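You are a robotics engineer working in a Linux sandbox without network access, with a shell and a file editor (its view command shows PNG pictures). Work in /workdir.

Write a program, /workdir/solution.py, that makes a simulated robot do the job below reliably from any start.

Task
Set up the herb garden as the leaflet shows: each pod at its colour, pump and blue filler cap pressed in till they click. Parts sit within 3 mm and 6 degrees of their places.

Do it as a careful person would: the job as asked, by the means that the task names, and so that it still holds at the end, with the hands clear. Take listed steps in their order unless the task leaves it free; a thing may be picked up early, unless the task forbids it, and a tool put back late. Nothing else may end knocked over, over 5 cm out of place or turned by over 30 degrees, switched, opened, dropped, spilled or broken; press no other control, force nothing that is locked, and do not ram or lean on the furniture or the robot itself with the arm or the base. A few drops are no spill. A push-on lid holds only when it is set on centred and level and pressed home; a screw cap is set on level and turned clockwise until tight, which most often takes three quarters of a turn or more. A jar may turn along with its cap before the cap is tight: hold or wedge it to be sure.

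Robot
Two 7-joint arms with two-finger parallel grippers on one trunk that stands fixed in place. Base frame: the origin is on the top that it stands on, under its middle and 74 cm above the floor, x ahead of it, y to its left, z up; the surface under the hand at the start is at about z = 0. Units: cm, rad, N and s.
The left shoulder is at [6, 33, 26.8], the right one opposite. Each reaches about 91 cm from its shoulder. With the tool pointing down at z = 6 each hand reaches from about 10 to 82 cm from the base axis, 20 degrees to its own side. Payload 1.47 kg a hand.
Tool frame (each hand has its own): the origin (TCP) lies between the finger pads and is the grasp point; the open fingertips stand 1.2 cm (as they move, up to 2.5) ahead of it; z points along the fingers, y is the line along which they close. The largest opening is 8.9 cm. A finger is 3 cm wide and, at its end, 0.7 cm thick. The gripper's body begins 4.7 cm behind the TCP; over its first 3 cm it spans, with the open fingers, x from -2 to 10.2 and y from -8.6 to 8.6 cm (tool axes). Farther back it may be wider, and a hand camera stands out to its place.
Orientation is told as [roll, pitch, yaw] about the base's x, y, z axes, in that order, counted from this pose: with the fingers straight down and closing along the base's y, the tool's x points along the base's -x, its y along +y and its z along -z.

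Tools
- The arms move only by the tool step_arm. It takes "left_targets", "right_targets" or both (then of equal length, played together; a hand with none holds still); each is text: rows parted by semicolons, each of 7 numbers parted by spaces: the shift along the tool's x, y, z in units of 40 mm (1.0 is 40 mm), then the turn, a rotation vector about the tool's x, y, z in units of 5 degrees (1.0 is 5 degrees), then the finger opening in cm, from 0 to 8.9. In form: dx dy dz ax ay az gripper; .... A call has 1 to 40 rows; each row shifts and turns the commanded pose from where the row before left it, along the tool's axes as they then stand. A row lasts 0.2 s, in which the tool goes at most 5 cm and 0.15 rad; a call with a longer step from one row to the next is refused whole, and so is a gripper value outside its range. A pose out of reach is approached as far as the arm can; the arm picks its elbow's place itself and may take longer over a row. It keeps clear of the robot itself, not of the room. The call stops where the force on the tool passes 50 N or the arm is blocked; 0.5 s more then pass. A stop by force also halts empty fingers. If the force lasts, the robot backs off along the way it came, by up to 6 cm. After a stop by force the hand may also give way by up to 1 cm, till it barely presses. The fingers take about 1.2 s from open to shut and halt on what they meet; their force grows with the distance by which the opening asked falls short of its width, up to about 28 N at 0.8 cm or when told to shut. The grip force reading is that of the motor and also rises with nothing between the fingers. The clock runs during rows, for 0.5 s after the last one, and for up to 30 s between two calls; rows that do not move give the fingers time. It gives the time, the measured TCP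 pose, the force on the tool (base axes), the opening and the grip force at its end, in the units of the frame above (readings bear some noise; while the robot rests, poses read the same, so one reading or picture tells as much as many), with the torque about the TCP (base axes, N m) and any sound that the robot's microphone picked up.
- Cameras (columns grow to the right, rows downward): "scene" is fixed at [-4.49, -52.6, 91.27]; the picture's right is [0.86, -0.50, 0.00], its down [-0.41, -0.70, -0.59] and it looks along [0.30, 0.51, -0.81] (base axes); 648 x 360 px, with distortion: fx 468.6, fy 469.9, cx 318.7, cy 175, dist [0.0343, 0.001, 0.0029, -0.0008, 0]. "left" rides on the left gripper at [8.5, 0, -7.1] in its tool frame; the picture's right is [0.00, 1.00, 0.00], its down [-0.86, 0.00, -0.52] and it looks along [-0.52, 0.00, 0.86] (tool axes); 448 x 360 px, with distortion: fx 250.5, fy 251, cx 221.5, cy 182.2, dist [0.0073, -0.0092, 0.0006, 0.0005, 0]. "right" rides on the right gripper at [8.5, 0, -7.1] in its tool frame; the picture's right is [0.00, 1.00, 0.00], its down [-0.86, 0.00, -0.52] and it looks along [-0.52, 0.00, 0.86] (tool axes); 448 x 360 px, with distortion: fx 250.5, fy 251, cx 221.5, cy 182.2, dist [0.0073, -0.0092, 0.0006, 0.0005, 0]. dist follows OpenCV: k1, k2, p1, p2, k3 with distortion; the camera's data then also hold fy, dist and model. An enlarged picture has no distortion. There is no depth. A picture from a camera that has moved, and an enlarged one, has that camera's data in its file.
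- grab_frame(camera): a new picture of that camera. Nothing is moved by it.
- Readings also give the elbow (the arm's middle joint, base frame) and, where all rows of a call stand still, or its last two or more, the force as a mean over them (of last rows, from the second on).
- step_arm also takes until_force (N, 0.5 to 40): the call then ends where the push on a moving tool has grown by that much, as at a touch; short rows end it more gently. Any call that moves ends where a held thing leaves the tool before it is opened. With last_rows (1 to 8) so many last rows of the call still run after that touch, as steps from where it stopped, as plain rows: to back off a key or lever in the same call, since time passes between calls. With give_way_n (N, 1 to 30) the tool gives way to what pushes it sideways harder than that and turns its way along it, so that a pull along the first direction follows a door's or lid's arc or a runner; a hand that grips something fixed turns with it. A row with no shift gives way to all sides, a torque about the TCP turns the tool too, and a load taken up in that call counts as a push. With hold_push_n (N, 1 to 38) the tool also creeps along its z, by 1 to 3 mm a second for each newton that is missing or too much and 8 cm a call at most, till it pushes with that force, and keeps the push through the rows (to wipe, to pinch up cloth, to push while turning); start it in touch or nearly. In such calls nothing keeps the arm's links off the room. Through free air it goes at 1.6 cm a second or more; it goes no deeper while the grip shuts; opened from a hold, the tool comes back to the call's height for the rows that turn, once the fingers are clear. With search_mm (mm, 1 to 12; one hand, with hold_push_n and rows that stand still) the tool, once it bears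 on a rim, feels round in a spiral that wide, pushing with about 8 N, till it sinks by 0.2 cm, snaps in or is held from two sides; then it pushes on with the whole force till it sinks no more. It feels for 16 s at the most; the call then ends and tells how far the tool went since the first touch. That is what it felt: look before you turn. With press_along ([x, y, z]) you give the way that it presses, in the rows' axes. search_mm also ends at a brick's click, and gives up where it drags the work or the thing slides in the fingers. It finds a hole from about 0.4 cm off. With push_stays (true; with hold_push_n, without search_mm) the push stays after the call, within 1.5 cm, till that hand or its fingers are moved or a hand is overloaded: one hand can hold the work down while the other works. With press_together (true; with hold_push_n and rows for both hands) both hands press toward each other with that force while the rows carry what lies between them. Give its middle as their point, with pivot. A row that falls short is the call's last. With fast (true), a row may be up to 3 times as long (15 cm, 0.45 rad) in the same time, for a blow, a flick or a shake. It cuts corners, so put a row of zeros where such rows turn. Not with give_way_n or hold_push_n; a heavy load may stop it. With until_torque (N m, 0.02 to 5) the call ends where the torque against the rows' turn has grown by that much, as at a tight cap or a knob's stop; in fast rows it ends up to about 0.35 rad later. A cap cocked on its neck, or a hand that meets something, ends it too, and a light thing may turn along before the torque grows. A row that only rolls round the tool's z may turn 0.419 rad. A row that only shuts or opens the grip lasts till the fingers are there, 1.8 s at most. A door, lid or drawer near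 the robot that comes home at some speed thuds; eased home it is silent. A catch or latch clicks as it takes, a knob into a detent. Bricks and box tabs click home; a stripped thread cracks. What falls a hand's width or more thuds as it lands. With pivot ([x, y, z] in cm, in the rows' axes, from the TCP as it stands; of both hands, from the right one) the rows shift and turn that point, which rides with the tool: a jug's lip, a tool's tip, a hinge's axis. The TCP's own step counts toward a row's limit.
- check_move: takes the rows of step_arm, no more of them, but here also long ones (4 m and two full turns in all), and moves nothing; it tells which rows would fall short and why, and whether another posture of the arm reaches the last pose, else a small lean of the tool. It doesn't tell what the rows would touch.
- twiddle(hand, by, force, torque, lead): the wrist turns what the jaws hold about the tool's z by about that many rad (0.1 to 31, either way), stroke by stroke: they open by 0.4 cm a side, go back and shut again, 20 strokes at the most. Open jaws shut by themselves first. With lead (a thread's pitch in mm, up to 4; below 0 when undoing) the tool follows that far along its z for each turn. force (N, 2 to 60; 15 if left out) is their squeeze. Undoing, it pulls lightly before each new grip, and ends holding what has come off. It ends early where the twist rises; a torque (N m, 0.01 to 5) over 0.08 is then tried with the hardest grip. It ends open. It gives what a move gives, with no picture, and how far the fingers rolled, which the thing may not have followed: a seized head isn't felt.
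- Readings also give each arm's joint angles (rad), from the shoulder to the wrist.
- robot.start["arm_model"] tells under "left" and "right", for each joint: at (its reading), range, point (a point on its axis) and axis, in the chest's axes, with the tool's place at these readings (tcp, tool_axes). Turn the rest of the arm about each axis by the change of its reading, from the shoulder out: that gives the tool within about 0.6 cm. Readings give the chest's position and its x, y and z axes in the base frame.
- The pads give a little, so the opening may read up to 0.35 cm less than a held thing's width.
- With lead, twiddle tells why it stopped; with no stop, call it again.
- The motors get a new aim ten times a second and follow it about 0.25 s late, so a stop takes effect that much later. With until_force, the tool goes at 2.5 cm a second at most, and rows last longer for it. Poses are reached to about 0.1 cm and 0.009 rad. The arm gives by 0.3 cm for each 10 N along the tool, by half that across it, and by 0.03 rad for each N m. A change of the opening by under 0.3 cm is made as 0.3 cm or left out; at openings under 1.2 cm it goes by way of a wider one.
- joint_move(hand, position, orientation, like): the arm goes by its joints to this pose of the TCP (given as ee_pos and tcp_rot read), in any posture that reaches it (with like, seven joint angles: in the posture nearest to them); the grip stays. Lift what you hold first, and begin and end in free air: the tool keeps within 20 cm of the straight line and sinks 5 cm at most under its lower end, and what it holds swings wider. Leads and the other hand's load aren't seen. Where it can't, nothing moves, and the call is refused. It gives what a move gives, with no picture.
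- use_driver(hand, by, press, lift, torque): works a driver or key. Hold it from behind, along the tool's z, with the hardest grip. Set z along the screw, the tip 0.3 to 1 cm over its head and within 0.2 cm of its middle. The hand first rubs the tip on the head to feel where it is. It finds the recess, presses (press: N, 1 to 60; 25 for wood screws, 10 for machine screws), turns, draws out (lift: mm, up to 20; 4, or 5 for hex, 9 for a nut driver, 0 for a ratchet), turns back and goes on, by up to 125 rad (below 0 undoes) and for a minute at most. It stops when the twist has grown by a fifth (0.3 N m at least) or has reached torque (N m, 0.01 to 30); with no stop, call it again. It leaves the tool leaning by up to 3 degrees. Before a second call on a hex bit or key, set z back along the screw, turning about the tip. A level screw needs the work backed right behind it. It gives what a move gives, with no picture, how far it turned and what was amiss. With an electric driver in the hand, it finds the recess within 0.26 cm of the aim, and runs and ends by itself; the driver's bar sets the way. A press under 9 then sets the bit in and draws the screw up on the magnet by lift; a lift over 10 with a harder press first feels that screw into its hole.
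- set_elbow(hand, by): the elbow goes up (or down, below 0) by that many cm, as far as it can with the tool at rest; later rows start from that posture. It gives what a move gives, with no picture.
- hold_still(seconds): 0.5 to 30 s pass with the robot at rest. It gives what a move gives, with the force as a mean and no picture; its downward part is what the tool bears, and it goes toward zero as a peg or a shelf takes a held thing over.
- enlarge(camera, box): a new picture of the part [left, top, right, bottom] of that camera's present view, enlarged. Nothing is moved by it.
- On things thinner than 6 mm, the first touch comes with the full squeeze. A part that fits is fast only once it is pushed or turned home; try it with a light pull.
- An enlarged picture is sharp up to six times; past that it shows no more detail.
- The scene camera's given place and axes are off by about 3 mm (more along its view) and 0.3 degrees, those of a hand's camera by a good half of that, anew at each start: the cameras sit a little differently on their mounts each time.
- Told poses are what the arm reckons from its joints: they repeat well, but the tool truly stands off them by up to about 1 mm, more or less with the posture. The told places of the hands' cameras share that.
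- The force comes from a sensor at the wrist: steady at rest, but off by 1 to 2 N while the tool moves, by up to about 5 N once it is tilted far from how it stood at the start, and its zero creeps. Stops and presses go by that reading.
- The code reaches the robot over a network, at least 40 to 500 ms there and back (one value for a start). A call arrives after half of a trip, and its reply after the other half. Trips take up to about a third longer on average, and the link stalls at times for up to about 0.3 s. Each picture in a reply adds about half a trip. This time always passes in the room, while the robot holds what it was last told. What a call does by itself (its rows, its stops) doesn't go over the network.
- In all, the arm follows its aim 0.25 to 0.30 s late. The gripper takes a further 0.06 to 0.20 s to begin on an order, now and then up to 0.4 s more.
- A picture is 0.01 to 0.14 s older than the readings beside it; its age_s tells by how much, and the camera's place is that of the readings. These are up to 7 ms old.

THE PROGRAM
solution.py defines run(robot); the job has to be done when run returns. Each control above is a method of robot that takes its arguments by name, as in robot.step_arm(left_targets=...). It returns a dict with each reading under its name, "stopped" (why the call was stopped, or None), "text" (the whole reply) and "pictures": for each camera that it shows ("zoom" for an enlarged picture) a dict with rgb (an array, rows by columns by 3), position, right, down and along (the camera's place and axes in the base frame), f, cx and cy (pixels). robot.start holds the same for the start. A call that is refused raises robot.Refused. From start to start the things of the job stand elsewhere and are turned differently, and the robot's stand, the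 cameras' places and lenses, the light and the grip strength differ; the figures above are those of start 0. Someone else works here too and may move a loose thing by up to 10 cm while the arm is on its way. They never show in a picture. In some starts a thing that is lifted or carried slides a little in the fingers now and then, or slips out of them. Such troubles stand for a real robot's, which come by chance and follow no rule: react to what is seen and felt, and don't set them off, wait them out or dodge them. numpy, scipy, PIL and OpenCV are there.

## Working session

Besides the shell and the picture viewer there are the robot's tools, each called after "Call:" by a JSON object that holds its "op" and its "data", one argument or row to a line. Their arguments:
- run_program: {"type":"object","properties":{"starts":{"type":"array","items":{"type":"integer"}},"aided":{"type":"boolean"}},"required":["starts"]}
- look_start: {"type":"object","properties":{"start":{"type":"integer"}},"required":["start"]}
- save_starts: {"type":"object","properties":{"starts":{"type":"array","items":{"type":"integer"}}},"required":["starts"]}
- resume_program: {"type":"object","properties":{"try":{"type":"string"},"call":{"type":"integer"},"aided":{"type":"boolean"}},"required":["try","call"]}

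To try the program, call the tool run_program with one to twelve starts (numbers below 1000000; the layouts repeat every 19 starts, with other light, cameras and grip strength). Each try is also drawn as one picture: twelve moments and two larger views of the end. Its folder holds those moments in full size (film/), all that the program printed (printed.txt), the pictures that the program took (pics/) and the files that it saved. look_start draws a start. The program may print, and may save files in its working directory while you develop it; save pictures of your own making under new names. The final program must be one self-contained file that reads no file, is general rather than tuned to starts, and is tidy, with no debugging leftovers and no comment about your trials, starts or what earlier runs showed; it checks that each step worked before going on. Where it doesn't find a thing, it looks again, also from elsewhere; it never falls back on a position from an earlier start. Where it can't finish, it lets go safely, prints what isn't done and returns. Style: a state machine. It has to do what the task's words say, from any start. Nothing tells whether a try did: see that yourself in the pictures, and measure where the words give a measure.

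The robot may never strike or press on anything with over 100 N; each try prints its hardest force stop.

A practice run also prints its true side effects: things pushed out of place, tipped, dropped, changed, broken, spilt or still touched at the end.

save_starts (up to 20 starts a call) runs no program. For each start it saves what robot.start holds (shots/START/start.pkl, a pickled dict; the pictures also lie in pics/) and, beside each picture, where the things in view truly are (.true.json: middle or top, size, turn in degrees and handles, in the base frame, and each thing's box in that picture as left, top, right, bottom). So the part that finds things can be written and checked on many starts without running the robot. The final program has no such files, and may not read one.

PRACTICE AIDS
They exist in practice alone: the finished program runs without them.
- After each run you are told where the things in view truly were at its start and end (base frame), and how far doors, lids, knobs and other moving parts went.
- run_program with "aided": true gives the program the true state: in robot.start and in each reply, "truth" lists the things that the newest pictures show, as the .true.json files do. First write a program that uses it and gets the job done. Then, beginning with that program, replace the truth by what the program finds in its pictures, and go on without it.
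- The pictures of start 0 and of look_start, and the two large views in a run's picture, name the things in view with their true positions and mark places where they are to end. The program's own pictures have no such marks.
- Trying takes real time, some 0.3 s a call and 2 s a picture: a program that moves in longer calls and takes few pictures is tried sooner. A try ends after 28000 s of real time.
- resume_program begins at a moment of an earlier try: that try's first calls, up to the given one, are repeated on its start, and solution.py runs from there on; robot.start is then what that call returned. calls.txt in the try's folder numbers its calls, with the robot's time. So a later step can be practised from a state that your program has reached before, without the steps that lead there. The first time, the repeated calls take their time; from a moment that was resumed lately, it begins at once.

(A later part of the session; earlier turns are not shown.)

```bash
cd /workdir/dev; cat src/d_vision.py src/e_things.py
```

```text
# ---------------------------------------------------------------- seeing

# Ranges of warmth (log red/blue), greenness (log green over the other two) and brightness.
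COLOURS = {
    "green": ((-0.3, 0.42), (0.12, 2), (15, 255)),
    "purple": ((-0.6, 0.28), (-2, -0.11), (12, 255)),
    "yellow": ((0.36, 3), (0.11, 2), (25, 255)),
    "red": ((0.33, 3), (-2, -0.13), (15, 255)),
    "blue": ((-3, -0.25), (-0.2, 0.6), (8, 255)),
    "white": ((-0.2, 0.27), (-0.08, 0.08), (105, 300)),
    "glass": ((-0.2, 0.24), (-0.01, 0.13), (45, 300)),
    "grey": ((-0.22, 0.2), (-0.08, 0.08), (-50, 190)),
    "peat": ((0.15, 0.8), (-0.12, 0.03), (-50, 92)),
    "table": ((0.17, 0.8), (-0.03, 0.08), (15, 230)),
    "board": ((0.2, 0.58), (0.0, 0.12), (70, 300)),
}
COLOUR_SOFTNESS = (0.04, 0.015, 7.0)
ANGLE_BINS = 12


def sample(image, pixels):
    pixels = pixels.astype(np.float32).reshape(-1, pixels.shape[-2], 2)
    return cv2.remap(image, pixels, None, cv2.INTER_LINEAR)


def white_balance(rgb):
    """Gains that take the cast out of a picture of the table, whose least warm things are white or grey."""
    pixels = rgb[::4, ::4].reshape(-1, 3).astype(float)
    logs = np.log(pixels[(pixels.mean(1) > 70) & (pixels.max(1) < 250)] + 8)
    warmth = logs[:, 0] - logs[:, 2]
    coolest = logs[warmth <= np.percentile(warmth, 15)]
    cast = np.median(coolest - coolest.mean(1, keepdims=True), 0) - [0.02, 0.0, -0.02]
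    return np.exp(-cast)


class View:
    """A picture without distortion, the place it was taken from, and what stood in its way."""

    def __init__(self, rgb, camera, focal, centre, blockers):
        self.rgb, self.camera, self.focal, self.centre = rgb, camera, focal, np.array(centre)
        self.hand = self.blockers = blockers
        self.eye = camera[:3, 3]
        self.size = np.array(rgb.shape[1::-1])
        self.likeness, self.smaller = {}, {}
        lab = cv2.GaussianBlur(cv2.cvtColor(rgb.astype(np.float32) / 255, cv2.COLOR_RGB2Lab), (0, 0), 0.9)
        gain = 50 / (cv2.GaussianBlur(lab[..., :1], (0, 0), 4)[..., None] + 15) * [1, 1.6, 1.6]
        dx, dy = (cv2.Sobel(lab, cv2.CV_32F, *order) / 8 * gain for order in ((1, 0), (0, 1)))
        self.structure = np.stack([(dx * dx).sum(2), (dx * dy).sum(2), (dy * dy).sum(2)], 2).astype(np.float32)
        self.grain = 0.5 + 1.5 * np.sqrt(np.percentile(self.structure[..., 0] + self.structure[..., 2], 35))

    def reduced(self, factor):
        level = round(4 * np.log2(max(factor, 1)))
        if level not in self.smaller:
            size = np.round(self.size / 2 ** (level / 4)).astype(int)
            scale = size / self.size
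            self.smaller[level] = View(cv2.resize(self.rgb, tuple(size), interpolation=cv2.INTER_AREA), self.camera,
                                       self.focal * scale.mean(), (self.centre + 0.5) * scale - 0.5, self.hand)
        return self.smaller[level]

    def edge_maps(self):
        angles = np.arange(ANGLE_BINS) * np.pi / ANGLE_BINS
        return [self.clearness(self.edge_strength(self.structure, np.cos(a), np.sin(a)) / 2).astype(np.float32) for a in angles]

    def project(self, points):
        local = (points - self.eye) @ self.camera[:3, :3]
        depth = np.maximum(local[..., 2:], 1e-3)
        return self.centre + self.focal * local[..., :2] / depth, depth[..., 0]

    def point_at(self, pixels, z):
        rays = (pixels - self.centre) / self.focal @ self.camera[:3, :2].T + self.camera[:3, 2]
        return self.eye + rays * (z - self.eye[2]) / np.minimum(rays[..., 2:], -1e-3)

    def shows(self, points):
        pixels, _ = self.project(points)
        shown = ((pixels > 2) & (pixels < self.size - 3)).all(1)
        nearer = points[shown] + 0.4 * unit(self.eye - points[shown])
        shown[shown] = ~self.blockers.hides(nearer, self.eye, 0.06)
        return shown

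    def colour(self, name):
        """How well each pixel matches a colour, from 0 to 1."""
        if name not in self.likeness:
            smooth = cv2.GaussianBlur(self.rgb.astype(np.float32), (0, 0), 0.8)
            red, green, blue = np.moveaxis(np.log(smooth + 8), 2, 0)
            like = 1.0
            for value, (low, high), soft in zip((red - blue, green - (red + blue) / 2, smooth.mean(2)),
                                                COLOURS[name], COLOUR_SOFTNESS):
                like = like * (0.5 + 0.5 * np.tanh(np.minimum(value - low, high - value) / soft / 2))
            self.likeness[name] = like.astype(np.float32)
        return self.likeness[name]

    def edge_strength(self, structure, nx, ny):
        """How strongly the picture changes along a normal and not across it."""
        xx, xy, yy = np.moveaxis(structure, -1, 0)
        along = np.maximum(xx * nx * nx + 2 * xy * nx * ny + yy * ny * ny, 0)
        return np.maximum(np.sqrt(along) - np.sqrt(np.maximum(xx + yy - along, 0)), 0)

    def clearness(self, strength):
        return strength ** 2 / (strength ** 2 + self.grain ** 2)


def edges_seen(shape, pose, view):
    """Points on the shape's lines and outlines that it turns to the camera, with their normals in the picture."""
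    points, tangents = [shape.points], [shape.tangents]
    for hull in shape.hulls:
        pixels, _ = view.project(carry(pose, hull))
        loop = hull[cv2.convexHull(pixels.astype(np.float32), returnPoints=False)[:, 0]]
        sides = np.roll(loop, -1, 0) - loop
        lengths = np.linalg.norm(sides, axis=1)
        ends = np.cumsum(lengths)
        marks = np.arange(shape.step / 2, ends[-1], shape.step)
        k = np.searchsorted(ends, marks)
        points.append(loop[k] + sides[k] * (1 - (ends[k] - marks) / lengths[k])[:, None])
        tangents.append(unit(sides[k]))
    points, tangents = np.vstack(points), np.vstack(tangents)
    facing = ~shape.hides(points, carry(inverse(pose), view.eye), -0.07)
    points, tangents = carry(pose, points[facing]), tangents[facing] @ pose[:3, :3].T
    pixels, depth = view.project(points)
    along = (view.project(points + 0.01 * tangents)[0] - pixels) * depth[:, None] / view.focal / 0.01
    keep = np.linalg.norm(along, axis=1) > 0.25
    return points[keep], unit(along[keep][:, ::-1] * [1, -1])


def patches_seen(shape, pose, view):
    eye = carry(inverse(pose), view.eye)
    return {colour: carry(pose, points[~shape.hides(points, eye, -0.07)]) for colour, points in shape.patches.items()}


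def match(shape, poses, view, reach, count):
    """Slide the shape, from each pose, up to reach cm over the picture; return the best placings."""
    pixel_size = np.linalg.norm(poses[0][:3, 3] - view.eye) / view.focal
    small = view.reduced(max(0.45 * shape.step, 0.14) / pixel_size)
    margin = int(reach / pixel_size * small.focal / view.focal) + 1
    layers = small.edge_maps + [small.colour(colour) for colour in shape.patches]
    outline = small.project(np.vstack([carry(pose, corners(shape.skin)) for pose in poses]))[0]
    low = np.maximum(outline.min(0) - 2, -margin).astype(int) - margin
    size = np.maximum(np.minimum(outline.max(0) + 3, small.size + margin).astype(int) + margin - low, 2 * margin + 1)
    layers = np.array([cv2.warpAffine(layer, np.c_[np.eye(2), -low], tuple(size), flags=cv2.INTER_NEAREST) for layer in layers])
    windows = np.lib.stride_tricks.sliding_window_view(layers, (2 * margin + 1,) * 2, axis=(1, 2))

    def mean_over(points, layer):
        corner = np.round(small.project(points)[0]).astype(int) - margin - low
        inside = ((corner >= 0) & (corner < size - 2 * margin)).all(1)
        layer = np.broadcast_to(layer, len(points))
        return windows[layer[inside], corner[inside, 1], corner[inside, 0]].sum(0) / max(len(points), 1)

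    found = []
    for pose in poses:
        points, normals = edges_seen(shape, pose, small)
        bins = np.round(np.arctan2(normals[:, 1], normals[:, 0]) / np.pi * ANGLE_BINS).astype(int) % ANGLE_BINS
        score = mean_over(points, bins)
        for k, points in enumerate(patches_seen(shape, pose, small).values()):
            score = score + 0.5 * mean_over(points, ANGLE_BINS + k) / len(shape.patches)
        row, column = np.unravel_index(score.argmax(), score.shape)
        middle = carry(pose, shape.skin.mean(0))
        moved = small.point_at(small.project(middle)[0] + [column - margin, row - margin], middle[2])
        found.append((score[row, column], shifted(pose, moved - middle)))
    return [pose for _, pose in sorted(found, key=lambda pair: -pair[0])[:count]]


def edge_offsets(shape, pose, view, spread):
    """For each visible edge point: where it is, how it bears on the picture, how far off an edge lies, how surely."""
    points, normals = edges_seen(shape, pose, view)
    shown = view.shows(points)
    points, normals = points[shown], normals[shown]
    if not len(points):
        return points, points, np.zeros(0), np.zeros(0)
    pixels, depth = view.project(points)
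    pixel_size = depth[:, None] / view.focal
    spread = np.maximum(spread, 0.8 * pixel_size)
    reach = int(np.median(2.5 * spread / pixel_size)) + 2
    steps = np.arange(-reach, reach + 1)
    structure = sample(view.structure, pixels[:, None] + steps[:, None] * normals[:, None])
    strength = view.edge_strength(structure, normals[:, :1], normals[:, 1:])
    before, here, after = strength[:, :-2], strength[:, 1:-1], strength[:, 2:]
    peaks = (here > before) & (here >= after)
    offsets = (steps[1:-1] + peaks * (after - before) / np.maximum(4 * here - 2 * before - 2 * after, 1e-6)) * pixel_size
    weights = peaks * view.clearness(here) * np.exp(-0.5 * (offsets / spread) ** 2)
    pulls = weights * np.sqrt(here) + 1e-9
    slant = ((pixels - view.centre) * normals).sum(1) / view.focal
    bearing = np.c_[normals, -slant] @ view.camera[:3, :3].T
    return points, bearing, (pulls * offsets).sum(1) / pulls.sum(1), weights.max(1)


def refine(shape, pose, views, doubt, axes=np.eye(3), spreads=(0.25, 0.15, 0.1, 0.06, 0.04, 0.03)):
    """Pull the pose onto the edges in the views. doubt: how far it may shift (cm) and turn (rad) along the axes."""
    local_middle = shape.skin.mean(0)
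    basis = np.kron(np.eye(2), axes)
    stiffness = basis @ np.diag(1 / np.square(doubt)) @ basis.T
    start = pose
    for spread in np.repeat(spreads, 2):
        middle = carry(pose, local_middle)
        gone = np.r_[middle - carry(start, local_middle), turn_vector(pose[:3, :3] @ start[:3, :3].T)]
        normal, pull = stiffness.copy(), -stiffness @ gone
        for view in views:
            points, bearing, offsets, weights = edge_offsets(shape, pose, view, spread)
            jacobian = np.c_[bearing, np.cross(points - middle, bearing)]
            weights = weights * min(1, 40 / max(len(points), 1)) / (0.03 + 0.3 * spread) ** 2
            normal += jacobian.T @ (jacobian * weights[:, None])
            pull += jacobian.T @ (offsets * weights)
        step = np.linalg.solve(normal, pull)
        pose = frame(middle + step[:3], turn(step[3:])) @ frame(-middle) @ pose
    return pose


def rate(shape, pose, views):
    """The share of the visible edges that the views bear out, and how well the colours agree."""
    edges = np.concatenate([edge_offsets(shape, pose, view, 0.06)[3] for view in views])
    colours = {}
    for view in views:
        for colour, points in patches_seen(shape, pose, view).items():
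            points = points[view.shows(points)]
            if len(points):
                colours.setdefault(colour, []).extend(sample(view.colour(colour), view.project(points)[0])[0])
    return edges.sum() / max(len(edges), 20), np.mean([np.mean(v) for v in colours.values()] or [0])


def colour_around(shape, pose, view, colour):
    """How well the colour matches at places just outside the shape's outline."""
    pixels, depth = view.project(carry(pose, shape.skin))
    middle = pixels.mean(0)
    ways = circle(1, 0, 20)[:, :2]
    around = pixels[((pixels - middle) @ ways.T).argmax(0)] + ways * 0.5 * view.focal / depth.mean()
    around = around[view.shows(view.point_at(around, pose[2, 3]))]
    return sample(view.colour(colour), around)[0] if len(around) else np.zeros(0)


def share_shown(shape, pose, view):
    return view.shows(edges_seen(shape, pose, view)[0]).mean()


def camera_of(picture):
    axes = np.array([picture["right"], picture["down"], picture["along"]], float).T
    return frame(picture["position"], Rotation.from_matrix(axes).as_matrix())


class Eye:
    """A hand's camera. Its first wide view tells it how it sits on the hand and what is white."""

    def __init__(self, arm):
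        picture = arm.robot.start["pictures"][arm.side]
        self.arm, self.gains = arm, None
        self.mount = self.told_mount = inverse(arm.pose) @ camera_of(picture)
        self.focal, self.centre = picture["f"], np.array([picture["cx"], picture["cy"]])
        self.size = np.array(picture["rgb"].shape[1::-1])

    def enlarge(self, low, high):
        box = [int(v) for v in (*low, *high)]
        picture = self.arm.robot.enlarge(camera=self.arm.side, box=box)["pictures"]["zoom"]
        self.arm.pose = camera_of(picture) @ inverse(self.told_mount)
        return picture["rgb"].astype(np.float32), picture["f"], np.array([picture["cx"], picture["cy"]]) - 0.5

    def view(self, rgb, focal, centre):
        fingers = Shape().fill(fingers_shape(round(self.arm.gap, 1)), self.arm.pose)
        return View(np.clip(rgb * self.gains, 0, 255).astype(np.uint8), self.arm.pose @ self.mount, focal, centre, fingers)

    def close_view(self, points, margin):
        """An enlarged view of the points, with a margin in cm around them."""
        local = carry(inverse(self.arm.pose @ self.mount), points)
        depth = np.maximum(local[:, 2:], 4)
        low = np.maximum((self.centre + self.focal * (local[:, :2] - margin) / depth).min(0), 0)
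        high = np.minimum((self.centre + self.focal * (local[:, :2] + margin) / depth).max(0), self.size)
        half = self.size / 2 * np.clip(((high - low) / self.size).max(), 0.2, 1)
        middle = np.clip((low + high) / 2, half, self.size - half)
        return self.view(*self.enlarge(middle - half, middle + half))

    def wide_view(self):
        """The whole field at twice the sharpness, put together from its four quarters."""
        focal, centre, tile = 2 * self.focal, 2 * self.centre, self.size // 2 + 4
        whole = np.zeros((*2 * self.size[::-1], 3), np.float32)
        for corner in itertools.product(*zip((0, 0), self.size - tile)):
            rgb, tile_focal, tile_centre = self.enlarge(corner, corner + tile)
            scale, part = focal / tile_focal, np.zeros_like(whole)
            cv2.warpAffine(rgb + 1, np.c_[scale * np.eye(2), centre - scale * tile_centre], tuple(2 * self.size), part,
                           cv2.INTER_CUBIC, cv2.BORDER_TRANSPARENT)
            shared = (part[..., 0] > 0) & (whole[..., 0] > 0)
            if shared.any():
                part *= whole[shared].sum(0) / part[shared].sum(0)
            whole = np.where(part > 0, part, whole)
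< truncated lines 283-338 >
...er part at the pixel."""
        levels = (self.shape.skin - self.middle) @ axes[2]
        z = floor + self.perch - levels.min()
        middle = view.point_at(pixel, z + 0.6 * levels.max())
        return frame([*middle[:2], z] - axes @ self.middle, axes)

    def turned(self, pose, axes):
        """The pose, turned about the thing's middle."""
        middle = carry(pose, self.middle)
        return frame(middle, axes) @ shifted(pose, -middle)

    def oddness(self, pose):
        """How far (rad) a pose is from every way in which the thing can rest."""
        return min(abs(tilt_of(pose) - tilt_of(rest)) for rest in self.rests + self.falls)

    def doubt(self, level=False):
        """How far a fit may take it from a rough pose."""
        lean = 0.001 if level or not self.perch else 0.2 / max(self.radius - 3, 1)
        return 0.5, 0.5, 0.5 if self.perch else 0.002, lean, lean, 0.15

    def merit(self, pose, views):
        """How well the views bear out the thing at this pose, from 0 to 1."""
        edges, colours = rate(self.shape, pose, views)
        alike = np.concatenate([colour_around(self.shape, pose, view, next(iter(self.cues))) for view in views])
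        return edges * (0.3 + 0.7 * colours) * (1 - 0.6 * alike.sum() / max(len(alike), 1))

    def fit(self, poses, views):
        """The best of the fits from the poses, with its merit."""
        spreads = (0.6, 0.3, 0.15, 0.07) if self.radius > 10 else (0.3, 0.15, 0.07)
        fits = [refine(self.shape, pose, views, self.doubt(), spreads=spreads) for pose in poses]
        merits = [self.merit(pose, views) * np.interp(self.oddness(pose), (0.3, 0.6), (1, 0.6)) for pose in fits]
        return best(zip(merits, fits))

    def settle(self, pose, views):
        """Take the closest fit near the pose; what is nearly upright stands upright."""
        pose = refine(self.shape, pose, views, self.doubt(), spreads=(0.1, 0.06, 0.04))
        if tilt_of(pose) < 0.3 / self.radius:
            pose = self.turned(pose, turn_between(pose[:3, 2], UP))
            pose = refine(self.shape, pose, views, self.doubt(level=True), spreads=(0.1, 0.06, 0.04))
        self.pose = pose

    def candidates(self, view, pixels, floor):
        """Poses in which it may be resting at the pixels, the likeliest first."""
        found = []
        for pixel in pixels:
            poses = [self.resting(axes, view, pixel, floor) for axes in self.attitudes()]
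            poses = match(self.shape, poses, view, 0.9 * self.radius, 3)
            if self.radius > 6:
                swings = [turn(UP * shift / self.radius) for shift in np.arange(-1.5, 1.6, 0.5)]
                poses = [match(self.shape, [self.turned(pose, swing) for swing in swings], view, 3, 1)[0]
                         for pose in [*poses[:2], poses[0] @ upright((0, 0, 0), np.pi)]]
            found.append(self.fit(poses, [view]))
        return [pose for _, pose in sorted(found, key=lambda pair: -pair[0])]


def best(pairs):
    return max(pairs, key=lambda pair: pair[0], default=(0, None))


def on_table(points):
    return (points[..., 0] > 2) & (points[..., 0] < 75) & (np.abs(points[..., 1]) < 68)


def spots(view, colour, size, z):
    """Pixels where the colour stands out over about size cm in free places at height z, the clearest first."""
    small = view.reduced(size / 8 * view.focal / (view.eye[2] - z))
    like = small.colour(colour).copy()
    rows, columns = np.nonzero(like > 0.05)
    points = small.point_at(np.c_[columns, rows], z)
    like[rows, columns] *= on_table(points) & view.shows(points)
    like = cv2.GaussianBlur(like, (0, 0), 2.5) - 0.9 * cv2.GaussianBlur(like, (0, 0), 7)
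    rows, columns = np.nonzero((like >= cv2.dilate(like, np.ones((7, 7)))) & (like > 0.05))
    order = np.argsort(-like[rows, columns])[:4 if size > 6 else 5]
    return view.project(small.point_at(np.c_[columns, rows][order], z))[0]


def leaflet_poses(views):
    """The leaflet faces the robot from behind the work: white above its lower edge, table before and beside it."""
    sheet = carry(LEAFLET_LEAN, grid(np.linspace(-20, 20, 11), (0.5, 8.8), 0))
    around = np.vstack([grid(-1, np.linspace(-20, 20, 11), 0), carry(LEAFLET_LEAN, grid((-22, 22), (1, 4, 7, 10), 0))])
    places, found = grid(np.arange(36, 72, 0.7), np.arange(-36, 36, 1.0), 0), []
    for yaw in np.arange(-0.5, 0.5, 0.04):
        score = 0
        for view in views:
            for points, sign in ((sheet, 1), (around, -1)):
                pixels, _ = view.project(places[:, None] + points @ turn(UP * yaw).T)
                score = score + sign * sample(view.colour("white"), pixels).mean(1)
        found.append((score.max(), upright(places[score.argmax()], yaw)))
    return [pose for _, pose in sorted(found, key=lambda pair: -pair[0])[:3]]


class World:
    """Everything on the table, as far as it has been seen."""

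    def __init__(self, bases):
        self.stand = stand_shape(bases)
        self.table = Shape(50).box((-50, 150), span(150), (-10, 0))
        self.leaflet = Thing("leaflet", leaflet_shape(), {"white": 0})
        self.tank = Thing("tank", tank_shape(), {"white": 14})
        self.pod_board = Thing("pod board", pod_board_shape(), {"board": 0})
        self.lamp_board = Thing("lamp board", lamp_board_shape(), {"board": 0})
        self.deck = Thing("deck", deck_shape(), {"grey": 12}, perch=1.0, hold=((0, HANDLE_Y, 1.7), 0.8, (1.2,)))
        self.hood = Thing("hood", hood_shape(), {"white": 9}, perch=1.2, hold=((0, 0, 2.3), 0.45, (2.4,)))
        self.post = Thing("post", post_shape(), {"grey": 4}, [], [(90, 0), (0, 90)], 2, 0.6, ((0, 0, 9.8), 1.2, (1.8, 2.8)))
        self.pump = Thing("pump", pump_shape(), {"grey": 4.5, "blue": 1.2}, [(90, 0), (76, 0), (104, 0), (90, 14), (90, -14)],
                          [(0, 90)], 2, 0.6, ((0, 0, 2.6), 0.6, (2.8, 4.0)))
        self.cap = Thing("cap", cap_shape(), {"blue": 2.8}, [(45, 0), (90, 0)], [(180, 0)], 0, 0.5, ((0, 0, 1.35), 0.45, (2.8,)))
        self.pods = [Thing(colour + " pod", pod_shape(colour), {colour: 4}, [], [(72, 0), (180, 0)], 0, 0.7,
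                           ((0, 0, 3.3), 0.3, (4.0,))) for colour in HOLES]
        self.cones = [Thing("cone", cone_shape(), {"peat": 2.6}, [], [(85, 0), (180, 0)], 0, 0.7, ((0, 0, 4.0), 0.5, (2.3,)))
                      for _ in HOLES]
        self.domes = [Thing("dome", dome_shape(), {"glass": 4}, [(17, 0)], [(90, 0), (180, 0)], 0, 0.6, ((0, 0, 1.3), 0.6, (3.95,)))
                      for _ in HOLES]
        self.things = [self.tank, self.leaflet, self.deck, self.hood, self.lamp_board, *self.pods, self.pod_board,
                       self.cap, self.pump, self.post, *self.cones, *self.domes]
        self.tank.placed = True
        self.pump.top, self.cap.top = PUMP_TOP, 1.92
        self.overviews = []

    def around(self, *but):
        """All known solids but those of the given things."""
        shape = Shape().fill(self.stand)
        for thing in self.things:
            if thing.pose is not None and thing not in but:
                shape.fill(thing.shape, thing.pose)
        return shape

    def obstacles(self, *but):
        return self.around(*but).fill(self.table)

    def block(self, views, *but):
        others = self.around(*but)
        for view in views:
            view.blockers = Shape().fill(others).fill(view.hand)

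    def hints(self, thing, views):
        """Where a thing is to be expected from those that it holds or is held by."""
        if thing is self.leaflet:
            return leaflet_poses(views)
        if thing is self.post and self.lamp_board.pose is not None:
            return [self.lamp_board.pose @ frame(POST_HOLDER)]
        if thing is self.lamp_board:
            return [upright(carry(part.pose, offset) * [1, 1, 0], split(part.pose[:3, :3])[0])
                    for part, offset in ((self.hood, HOOD_TO_BOARD), (self.deck, DECK_TO_BOARD)) if part.pose is not None]
        if thing is self.pod_board:
            pairs = [(x, pod.centre()) for x, pod in zip(POD_HOLDERS, self.pods) if pod.pose is not None]
            return [upright(a * [1, 1, 0], np.arctan2(*(b - a)[1::-1])) @ frame([-x, -POD_ROW, 0])
                    for (x, a), (_, b) in itertools.combinations(pairs, 2)]
        return []

    def plausible(self, thing, pose, views):
        """How far to trust a find: it has to be well in view, to rest on something and to take no other's room."""
        shown = min(1.0, max(share_shown(thing.shape, pose, view) for view in views) / 0.6)
        if thing.pose is None and any(np.linalg.norm((carry(pose, thing.middle) - place)[:2]) < 1.5 for place in thing.not_at):
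            shown *= 0.5
        if thing.hold is None or thing.placed:
            return shown if thing is not self.leaflet else 1.0
        skin = carry(pose, thing.shape.skin)
        supported = -1.0 < skin[:, 2].min() < 2.0 or len(self.around(thing).distances(skin, 0.8))
        core = thing.middle + np.outer(np.linspace(-0.4, 0.4, 25), UP * np.ptp(thing.shape.skin[:, 2]))
        others = self.around(thing, self.pod_board, self.lamp_board, *self.pods * (thing in self.cones + self.domes))
        crowded = len(others.distances(carry(pose, core), -0.1))
        return shown * (1.0 if supported and not crowded else 0.4)

    def search(self, thing, views, floors=(0.0,), hints=(), ignore=()):
        """The likeliest pose of the thing in the views, with its merit."""
        self.block(views, thing, *ignore)
        hints = [*hints, *self.hints(thing, views)]
        hints += [match(thing.shape, [pose], view, 1.5, 1)[0] for pose in hints[:1] for view in views]
        score, pose = thing.fit(hints, views)
        found = [(score * (1.3 if any(thing.cues.values()) else 3), pose)] if hints else []
        for view, floor in itertools.product(views, floors):
            self.block([view], thing, self.pod_board, *ignore)
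            pixels = [pixel for colour, size in thing.cues.items() if size
                      for pixel in spots(view, colour, size, floor + thing.perch + 1.5)]
            self.block([view], thing, *ignore)
            found += [thing.fit([pose], views) for pose in thing.candidates(view, pixels, floor)[:2]]
        return best((score * self.plausible(thing, pose, views), pose) for score, pose in found)

    def floors(self, thing):
        return (0.0, TANK_TOP) if thing.upset and self.deck.placed else (0.0,)

    def missing(self):
        return [thing for thing in self.things if thing.pose is None]

    def find_missing(self, views, least):
        for thing in self.missing():
            score, pose = self.search(thing, views, self.floors(thing))
            if score > least:
                thing.pose = pose

    def take_stock(self, views):
        """Forget the loose things that the wide views show to be gone, and find those that are missing."""
        self.overviews = self.overviews[-2:] + views if len(views) > 1 else self.overviews + views
        for thing in self.things:
            if thing.pose is not None and thing.hold and not thing.placed:
                self.block(views, thing)
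                clear = [view for view in views if share_shown(thing.shape, thing.pose, view) > 0.8]
                if clear and thing.fit([thing.pose], clear)[0] < LIKELY:
                    thing.lose()
        self.find_missing(views, SURE)

    def free_rests(self, thing, attitude):
        """Poses in which the thing can rest, upright or lying, on the bare table between it and the tank."""
        places, around = grid(np.arange(14, 60, 2.5), np.arange(-48, 49, 2.5), 0), self.around(thing)
        room = heights(around.planes, places + 0.3 * UP).max(0).min(0)
        patches = places[:, None] + circle(3, 0, 8)
        bare = np.max([sample(view.colour("table"), view.project(patches)[0]).mean(1) for view in self.overviews], 0)
        costs = np.linalg.norm(places - (thing.centre() + self.tank.centre()) / 2, axis=1) / 30 + 6 / np.maximum(room, 0.1)
        costs[(room < 4) | (bare < 0.6)] = np.inf
        targets = []
        for _ in range(5):
            place, cost = places[costs.argmin()], costs.min()
            costs[np.linalg.norm(places - place, axis=1) < 7] = np.inf
            for rest, yaw in itertools.product(LYING if attitude == "lying" else [np.eye(3)], np.arange(12) * np.pi / 6):
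                axes = levelled(self.tank.pose)[:3, :3] @ turn(UP * yaw) @ rest
                pose = frame(place - axes @ thing.middle * [1, 1, 0] - UP * (thing.shape.skin @ axes[2]).min(), axes)
                if cost < np.inf and not len(around.distances(carry(pose, thing.shape.skin), 1.0)):
                    targets.append(Target(pose, cost + 0.2 * abs(wrap(yaw)) * (thing.turns == 1)))
        return targets

    def confirm(self, thing, views):
        """Fit the thing near where it was taken to be; tell whether it is there."""
        self.block(views, thing)
        score, pose = thing.fit([thing.pose, *match(thing.shape, [thing.pose], views[-1], 1.0, 1)], views)
        if score > SURE:
            thing.settle(pose, views)
        return score > SURE

    def find_seated(self, thing, seat, view):
        """How the thing stands at its seat, or None if the view does not show it there."""
        self.block([view], thing)
        pose = refine(thing.shape, seat, [view], (0.2, 0.2, 0.08, 0.02, 0.02, 0.05))
        return pose if thing.merit(pose, [view]) > SURE else None

    def garden(self):
        """The tank with what has been put on it, and the one of these things by which it is best seen."""
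        return [thing for thing in self.things if thing.placed], self.deck if self.deck.placed else self.tank

    def move_garden(self, anchor, pose):
        motion = upright([*pose[:2, 3], anchor.pose[2, 3]], split(pose[:3, :3])[0]) @ inverse(levelled(anchor.pose))
        for thing in self.garden()[0]:
            thing.pose = motion @ thing.pose

    def follow_garden(self, view, anchor):
        """Correct the garden's place by one of its things; tell whether the view bears it out."""
        self.block([view], anchor)
        doubt = (0.3, 0.3, 0.002, 0.001, 0.001, 0.02)
        fits = [refine(anchor.shape, pose, [view], doubt) for pose in (anchor.pose, *match(anchor.shape, [anchor.pose], view, 1.5, 1))]
        score, pose = best((anchor.merit(pose, [view]) * weight, pose) for pose, weight in zip(fits, (1.1, 1.0)))
        if score > SURE:
            self.move_garden(anchor, pose)
        return score > SURE

    def find_garden(self, view):
        """Find the garden anywhere in the view; tell whether it is there."""
        things, anchor = self.garden()
        score, pose = self.search(anchor, [view], [anchor.pose[2, 3] - anchor.perch - 0.7 * (anchor is self.deck)],
                                  [anchor.pose], things)
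        if score > LIKELY:
            self.move_garden(anchor, pose)
        return score > LIKELY and self.follow_garden(view, anchor)
```

```bash
cd /workdir/dev; sed -n 278,292p src/d_vision.py; sed -n 1,50p src/e_things.py; cat src/f_plan.py
```

```text
                           cv2.INTER_CUBIC, cv2.BORDER_TRANSPARENT)
            shared = (part[..., 0] > 0) & (whole[..., 0] > 0)
            if shared.any():
                part *= whole[shared].sum(0) / part[shared].sum(0)
            whole = np.where(part > 0, part, whole)
        if self.gains is None:
            self.gains = white_balance(whole)
            self.take_bearings(self.view(whole, focal, centre))
        return self.view(whole, focal, centre)

    def take_bearings(self, view):
        view.blockers = Shape()
        seen = refine(finger_outline(self.arm.gap, self.mount[:3, 3]), self.arm.pose, [view],
                      (0.12, 0.12, 0.3, 0.003, 0.003, 0.003), view.camera[:3, :3], (0.25, 0.15, 0.08, 0.04, 0.02))
        self.mount = inverse(seen) @ view.camera


# ---------------------------------------------------------------- the things and where they are

SURE = 0.3
LIKELY = 0.17
LYING = [turn(axis * np.pi / 2) for axis in circle(1, 0, 4)]

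Target = collections.namedtuple("Target", "pose cost")


class Thing:
    """Something on the table: how it looks, how it may rest, and where it was last seen."""

    def __init__(self, name, shape, cues, rests=(), falls=(), turns=1, perch=0.0, hold=None):
        """cues: colours, with the sizes of their spots. rests, falls: the tilts (degrees about x and y) at which
        it may be found as laid out and after a fall. turns: in how many ways it looks alike, 0 if it is round.
        perch: about how high it is propped up. hold: the middle of the pads' contact, how far the fingertips
        reach past that, and its widths along y and x."""
        self.name, self.shape, self.cues, self.turns, self.perch, self.hold = name, shape, cues, turns, perch, hold
        self.rests, self.falls = ([Rotation.from_euler("xy", angles, degrees=True).as_matrix() for angles in group]
                                  for group in ([(0, 0), *rests], falls))
        self.middle = (shape.skin.min(0) + shape.skin.max(0)) / 2
        self.radius = np.linalg.norm(shape.skin - self.middle, axis=1).max()
        self.pose, self.lost_at, self.not_at, self.failures = None, None, [], 0
        self.placed = self.upset = False

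    def lose(self):
        self.lost_at, self.pose, self.upset = self.centre(), None, True

    def centre(self):
        return carry(self.pose, self.middle)

    def box(self):
        return carry(self.pose, corners(self.shape.skin))

    def attitudes(self):
        """The ways it may be turned at rest."""
        count = int(2 * np.pi * self.radius / max(1.2 * self.shape.step, 0.8))
        for rest in self.rests + self.falls * self.upset:
            alike = 1 if abs(rest[2, 2]) < 0.999 else self.turns or count
            for yaw in np.arange(0, count / alike) * 2 * np.pi / count:
                yield turn(UP * yaw) @ rest

    def resting(self, axes, view, pixel, floor):
        """The pose in which it rests on the floor with its upper part at the pixel."""
        levels = (self.shape.skin - self.middle) @ axes[2]
        z = floor + self.perch - levels.min()
        middle = view.point_at(pixel, z + 0.6 * levels.max())
        return frame([*middle[:2], z] - axes @ self.middle, axes)


# ---------------------------------------------------------------- finding a way for a hand

HOVER = 7.0
CRUISE = 13.0
FINGER_PLAYS = (1.6, 0.9, 0.55, 0.3)

Grip = collections.namedtuple("Grip", "pose width cost")


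class Slipped(Trouble):
    """The hand has lost what it held."""


def cheapest_first(options, quick_cost, slow_cost, count):
    """The options in the order of their whole cost, whose slow part is only worked out where it matters."""
    heap = [(quick_cost(option), False, k, option) for k, option in enumerate(options)]
    heapq.heapify(heap)
    while count and heap and heap[0][0] < np.inf:
        cost, whole, k, option = heapq.heappop(heap)
        if whole:
            count -= 1
            yield option
        else:
            heapq.heappush(heap, (cost + slow_cost(option), True, k, option))


def crowding(obstacles, points):
    """A cost that grows as the points come near the obstacles and is infinite where they touch."""
    gaps = obstacles.distances(points, 1.5)
    return np.inf if (gaps < 0.08).any() else 0.12 * (1 / gaps - 1 / 1.5).sum()


def drawn_back(pose, distance=HOVER):
    return pose @ frame([0, 0, -distance])


def lifted(pose, skin, height):
    """The pose, raised as far as needed for all of the skin to be above the height."""
    return shifted(pose, UP * max(height - carry(pose, skin)[:, 2].min(), 0))


def grips_on(part):
    """The ways to hold a part as it lies, with the pads level and the fingers from above."""
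    point, bite, widths = part.hold
    if part.turns:
        sides = [(k * np.pi / 2, widths[k % 2]) for k in range(4) if k % 2 < len(widths)]
    else:
        level = np.arctan2(part.pose[2, 1], part.pose[2, 0])
        sides = [(level + k * np.pi / 12, widths[0]) for k in range(24)]
    for (yaw, width), pitch in itertools.product(sides, np.radians(np.arange(-135, 136, 15))):
        axes = tool_axes(yaw, pitch)
        _, closing, pointing = part.pose[2, :3] @ axes
        if abs(closing) < 0.45 and pointing < -0.36:
            for across, back in itertools.product((0, -0.35, 0.35, -0.7, 0.7) if pitch else (0,), (0, 0.5, 1) if pitch else (0,)):
                pose = frame(point, axes) @ frame([across, 0, bite * (1 - back) - finger_tip(width)])
                yield Grip(pose, width, 1.5 * pitch ** 2 + 0.5 * abs(across) + 0.5 * back + closing ** 2)


class Hand(Arm):
    """An arm with its camera, which finds its way among the things on the table."""

    def __init__(self, robot, side, world):
        super().__init__(robot, side)
        self.world, self.eye = world, Eye(self)
        self.load = self.grip = None
        self.failed_at = []

    def send(self, rows, **options):
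        reply = super().send(rows, **options)
        if self.load:
            self.load.pose = self.pose @ inverse(self.grip.pose)
            if self.gap < self.grip.width - 0.6:
                raise Slipped(f"the {self.load.name} slipped out of the fingers")
        return reply

    def skin(self, part=None, grip=None):
        """Points on the hand and on the part that it holds, in the tool's frame."""
        held = [carry(inverse(grip.pose), part.shape.skin)] if part else []
        return np.vstack([hand_skin(6.0 if part else round(self.opening, 1)), *held])

    def strain(self, pose):
        """How awkward a pose is for the arm; those near one at which it has failed count as awkward."""
        lean, twist = np.arccos(np.clip(-pose[2, 2], -1, 1)), abs(self.twist(pose))
        reach = np.linalg.norm((carry(pose, [0, 0, -24]) - self.base)[:2])
        if lean > 1.2 or not 14 < reach < 80:
            return np.inf
        repeats = sum(distance < 6 and angle < 0.7 for distance, angle in (apart(pose, old) for old in self.failed_at))
        return lean ** 2 + 1.5 * max(twist - 1.8, 0) ** 2 + max(21 - reach, 0) ** 2 / 9 + max(reach - 64, 0) ** 2 / 64 + repeats

    def room(self, pose, width, obstacles):
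        """The cost of standing at a pose with the fingers just clear of a part, and their best opening there."""
        costs = [crowding(obstacles, carry(pose, hand_skin(round(width + play, 1)))) for play in FINGER_PLAYS]
        opening = round(width + FINGER_PLAYS[np.argmin(costs)], 1)
        if min(costs) == np.inf or any(crowding(obstacles, carry(drawn_back(pose, distance), hand_skin(opening))) == np.inf
                                       for distance in (HOVER / 3, HOVER)):
            return np.inf, opening
        return min(costs), opening

    def make_room(self, pose, width):
        """Choose the opening that suits a pose; tell whether there is room for the fingers there."""
        cost, self.opening = self.room(pose, width, self.world.obstacles())
        return cost < np.inf

    def route(self, start, goal, skin, obstacles):
        """A way straight up, across at the lowest height that is clear, and straight down."""
        levels = (29,) if self.world.leaflet.pose is None else (CRUISE, 17, 22, 29) if self.load else (17, 22, 29)
        for height in levels:
            first = lifted(start, skin, height)
            across = [lifted(pose, skin, height) for pose in self.swing(first, lifted(goal, skin, height))]
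            if not any(len(obstacles.distances(carry(pose, skin) + leeway, 1.2)) for pose in across for leeway in circle(2.5, 0, 4)):
                break
        return [first, *across]

    def way_to(self, goal):
        return self.route(self.pose, goal, self.skin(self.load, self.grip), self.world.obstacles(self.load))

    def travel(self, goal):
        first, *across = self.way_to(goal)
        self.go([first, first, *across, across[-1], across[-1], goal], 3.5)

    def park(self):
        position = np.array([24, 52 * self.outward, 33])
        goal = frame(position, tool_axes(self.bearing(position) + np.pi - 1.5 * self.outward))
        if apart(self.pose, goal)[0] > 3:
            self.travel(goal)

    def look_at(self, point, distance, yaw=None, but=None):
        """Bring the camera over a point: with a clear sight of it, from about the distance, turned by about the yaw."""
        obstacles, others, mount = self.world.obstacles(self.load), self.world.around(but, self.load), self.eye.mount
        if not self.load:
            self.opening = OPEN
        views = []
        for farther, heading, pitch in itertools.product((0, 6, 12), np.arange(16) * np.pi / 8, (0.54, 0.27, 0, -0.3)):
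            pose = frame(point, tool_axes(heading + (yaw or 0), pitch)) @ frame(-carry(mount, [0, 0, distance + farther]))
            turning = 0.15 * apart(pose, self.pose)[1] if yaw is None else 4 * abs(wrap(heading))
            views.append(Target(pose, farther / 10 + turning + (2 if yaw is None else 12) * (0.54 - pitch)))

        def hindrance(view):
            hidden = others.hides(point + circle(1.5, 1, 8), carry(view.pose, mount[:3, 3]), 0)
            return np.inf if len(obstacles.distances(carry(view.pose, self.skin(self.load, self.grip)), 2)) else 3 * hidden.mean()

        for view in cheapest_first(views, lambda view: view.cost + self.strain(view.pose), hindrance, 12):
            if self.reaches([*self.way_to(view.pose), view.pose]):
                return self.travel(view.pose)
        raise Trouble(f"the {self.side} hand cannot bring its camera there")

    def good_targets(self, part, grip, targets, count):
        """The targets at which the part can be let go from this grip, the best first."""
        obstacles = self.world.obstacles(part)

        def room(target):
            around = Shape().fill(obstacles).fill(part.shape, target.pose)
            return self.room(target.pose @ grip.pose, grip.width, around)[0]

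        return cheapest_first(targets, lambda target: target.cost + self.strain(target.pose @ grip.pose), room, count)

    def way_to_release(self, start, part, grip, target):
        release = target.pose @ grip.pose
        return [*self.route(start, release, self.skin(part, grip), self.world.obstacles(part)), release, drawn_back(release)]

    def good_grips(self, part, targets, most_pitch):
        """The grips for which there is room both where the part is and at a target, with those targets, the best first."""
        obstacles = self.world.obstacles()
        grips = [grip for grip in grips_on(part) if -grip.pose[2, 2] >= np.cos(most_pitch)]
        for grip in cheapest_first(grips, lambda grip: grip.cost + self.strain(part.pose @ grip.pose),
                                   lambda grip: self.room(part.pose @ grip.pose, grip.width, obstacles)[0], 30):
            for target in self.good_targets(part, grip, targets, 2):
                yield grip, target

    def reachable_grip(self, part, choices):
        for grip, target in choices:
            pose = part.pose @ grip.pose
            if self.reaches([*self.way_to(drawn_back(pose)), drawn_back(pose), pose, *self.way_to_release(pose, part, grip, target)]):
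                return grip
        return None

    def plan_target(self, targets):
        """The best target that the arm reaches with what it holds, or None."""
        targets = [Target(pose, cost + 0.2 * apart(pose, self.load.pose)[1]) for pose, cost in targets]
        return next((target for target in self.good_targets(self.load, self.grip, targets, 8)
                     if self.reaches(self.way_to_release(self.pose, self.load, self.grip, target))), None)

    def take(self, part, grip):
        """Close the fingers on the part; they bring it to their middle."""
        self.opening = 0.0
        self.send(self.rest(2))
        if abs(self.gap - grip.width) > 0.45:
            raise Trouble(f"the fingers missed the {part.name}")
        held = inverse(self.pose) @ part.pose
        held[1, 3] -= carry(held, part.hold[0])[1]
        self.load, self.grip = part, grip._replace(pose=inverse(held))

    def measure_grip(self, view):
        """See how the part sits in the fingers, in which it may have slid or swung; tell whether it could be seen."""
        part, held = self.load, inverse(self.grip.pose)
        self.world.block([view], part)
        pivot, down = carry(held, part.hold[0]), -self.pose[2, :3] * [1, 0, 1]
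        fits = []
        for slide, swing in ((0, 0), (0.4, 0), (0.8, 0), (0, -0.2), (0, 0.2)):
            guess = self.pose @ frame(pivot + slide * down, turn([0, swing, 0])) @ frame(-pivot) @ held
            pose = refine(part.shape, guess, [view], (0.15, 0.04, 0.1, 0.03, 0.05, 0.03), self.pose[:3, :3])
            fits.append((part.merit(pose, [view]) * (0.9 if slide or swing else 1), pose))
        score, pose = best(fits)
        if score > LIKELY:
            part.pose, self.grip = pose, self.grip._replace(pose=inverse(pose) @ self.pose)
        return score > LIKELY

    def push(self, force, **options):
        """Press down with a force; tell whether something clicked."""
        reply = self.send(self.rest(8), hold_push_n=force, press_along=(-self.pose[2, :3]).tolist(), **options)
        return any(sound in str(reply.get("heard")) for sound in ("snap", "click"))

    def let_go(self):
        """Open the fingers no wider than there is room for, and draw them back."""
        _, opening = self.room(self.pose, self.grip.width, self.world.obstacles())
        self.load = None
        self.set_opening(max(opening, self.gap + 0.4))
        self.go([self.pose, drawn_back(self.pose)], 1.5)
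```

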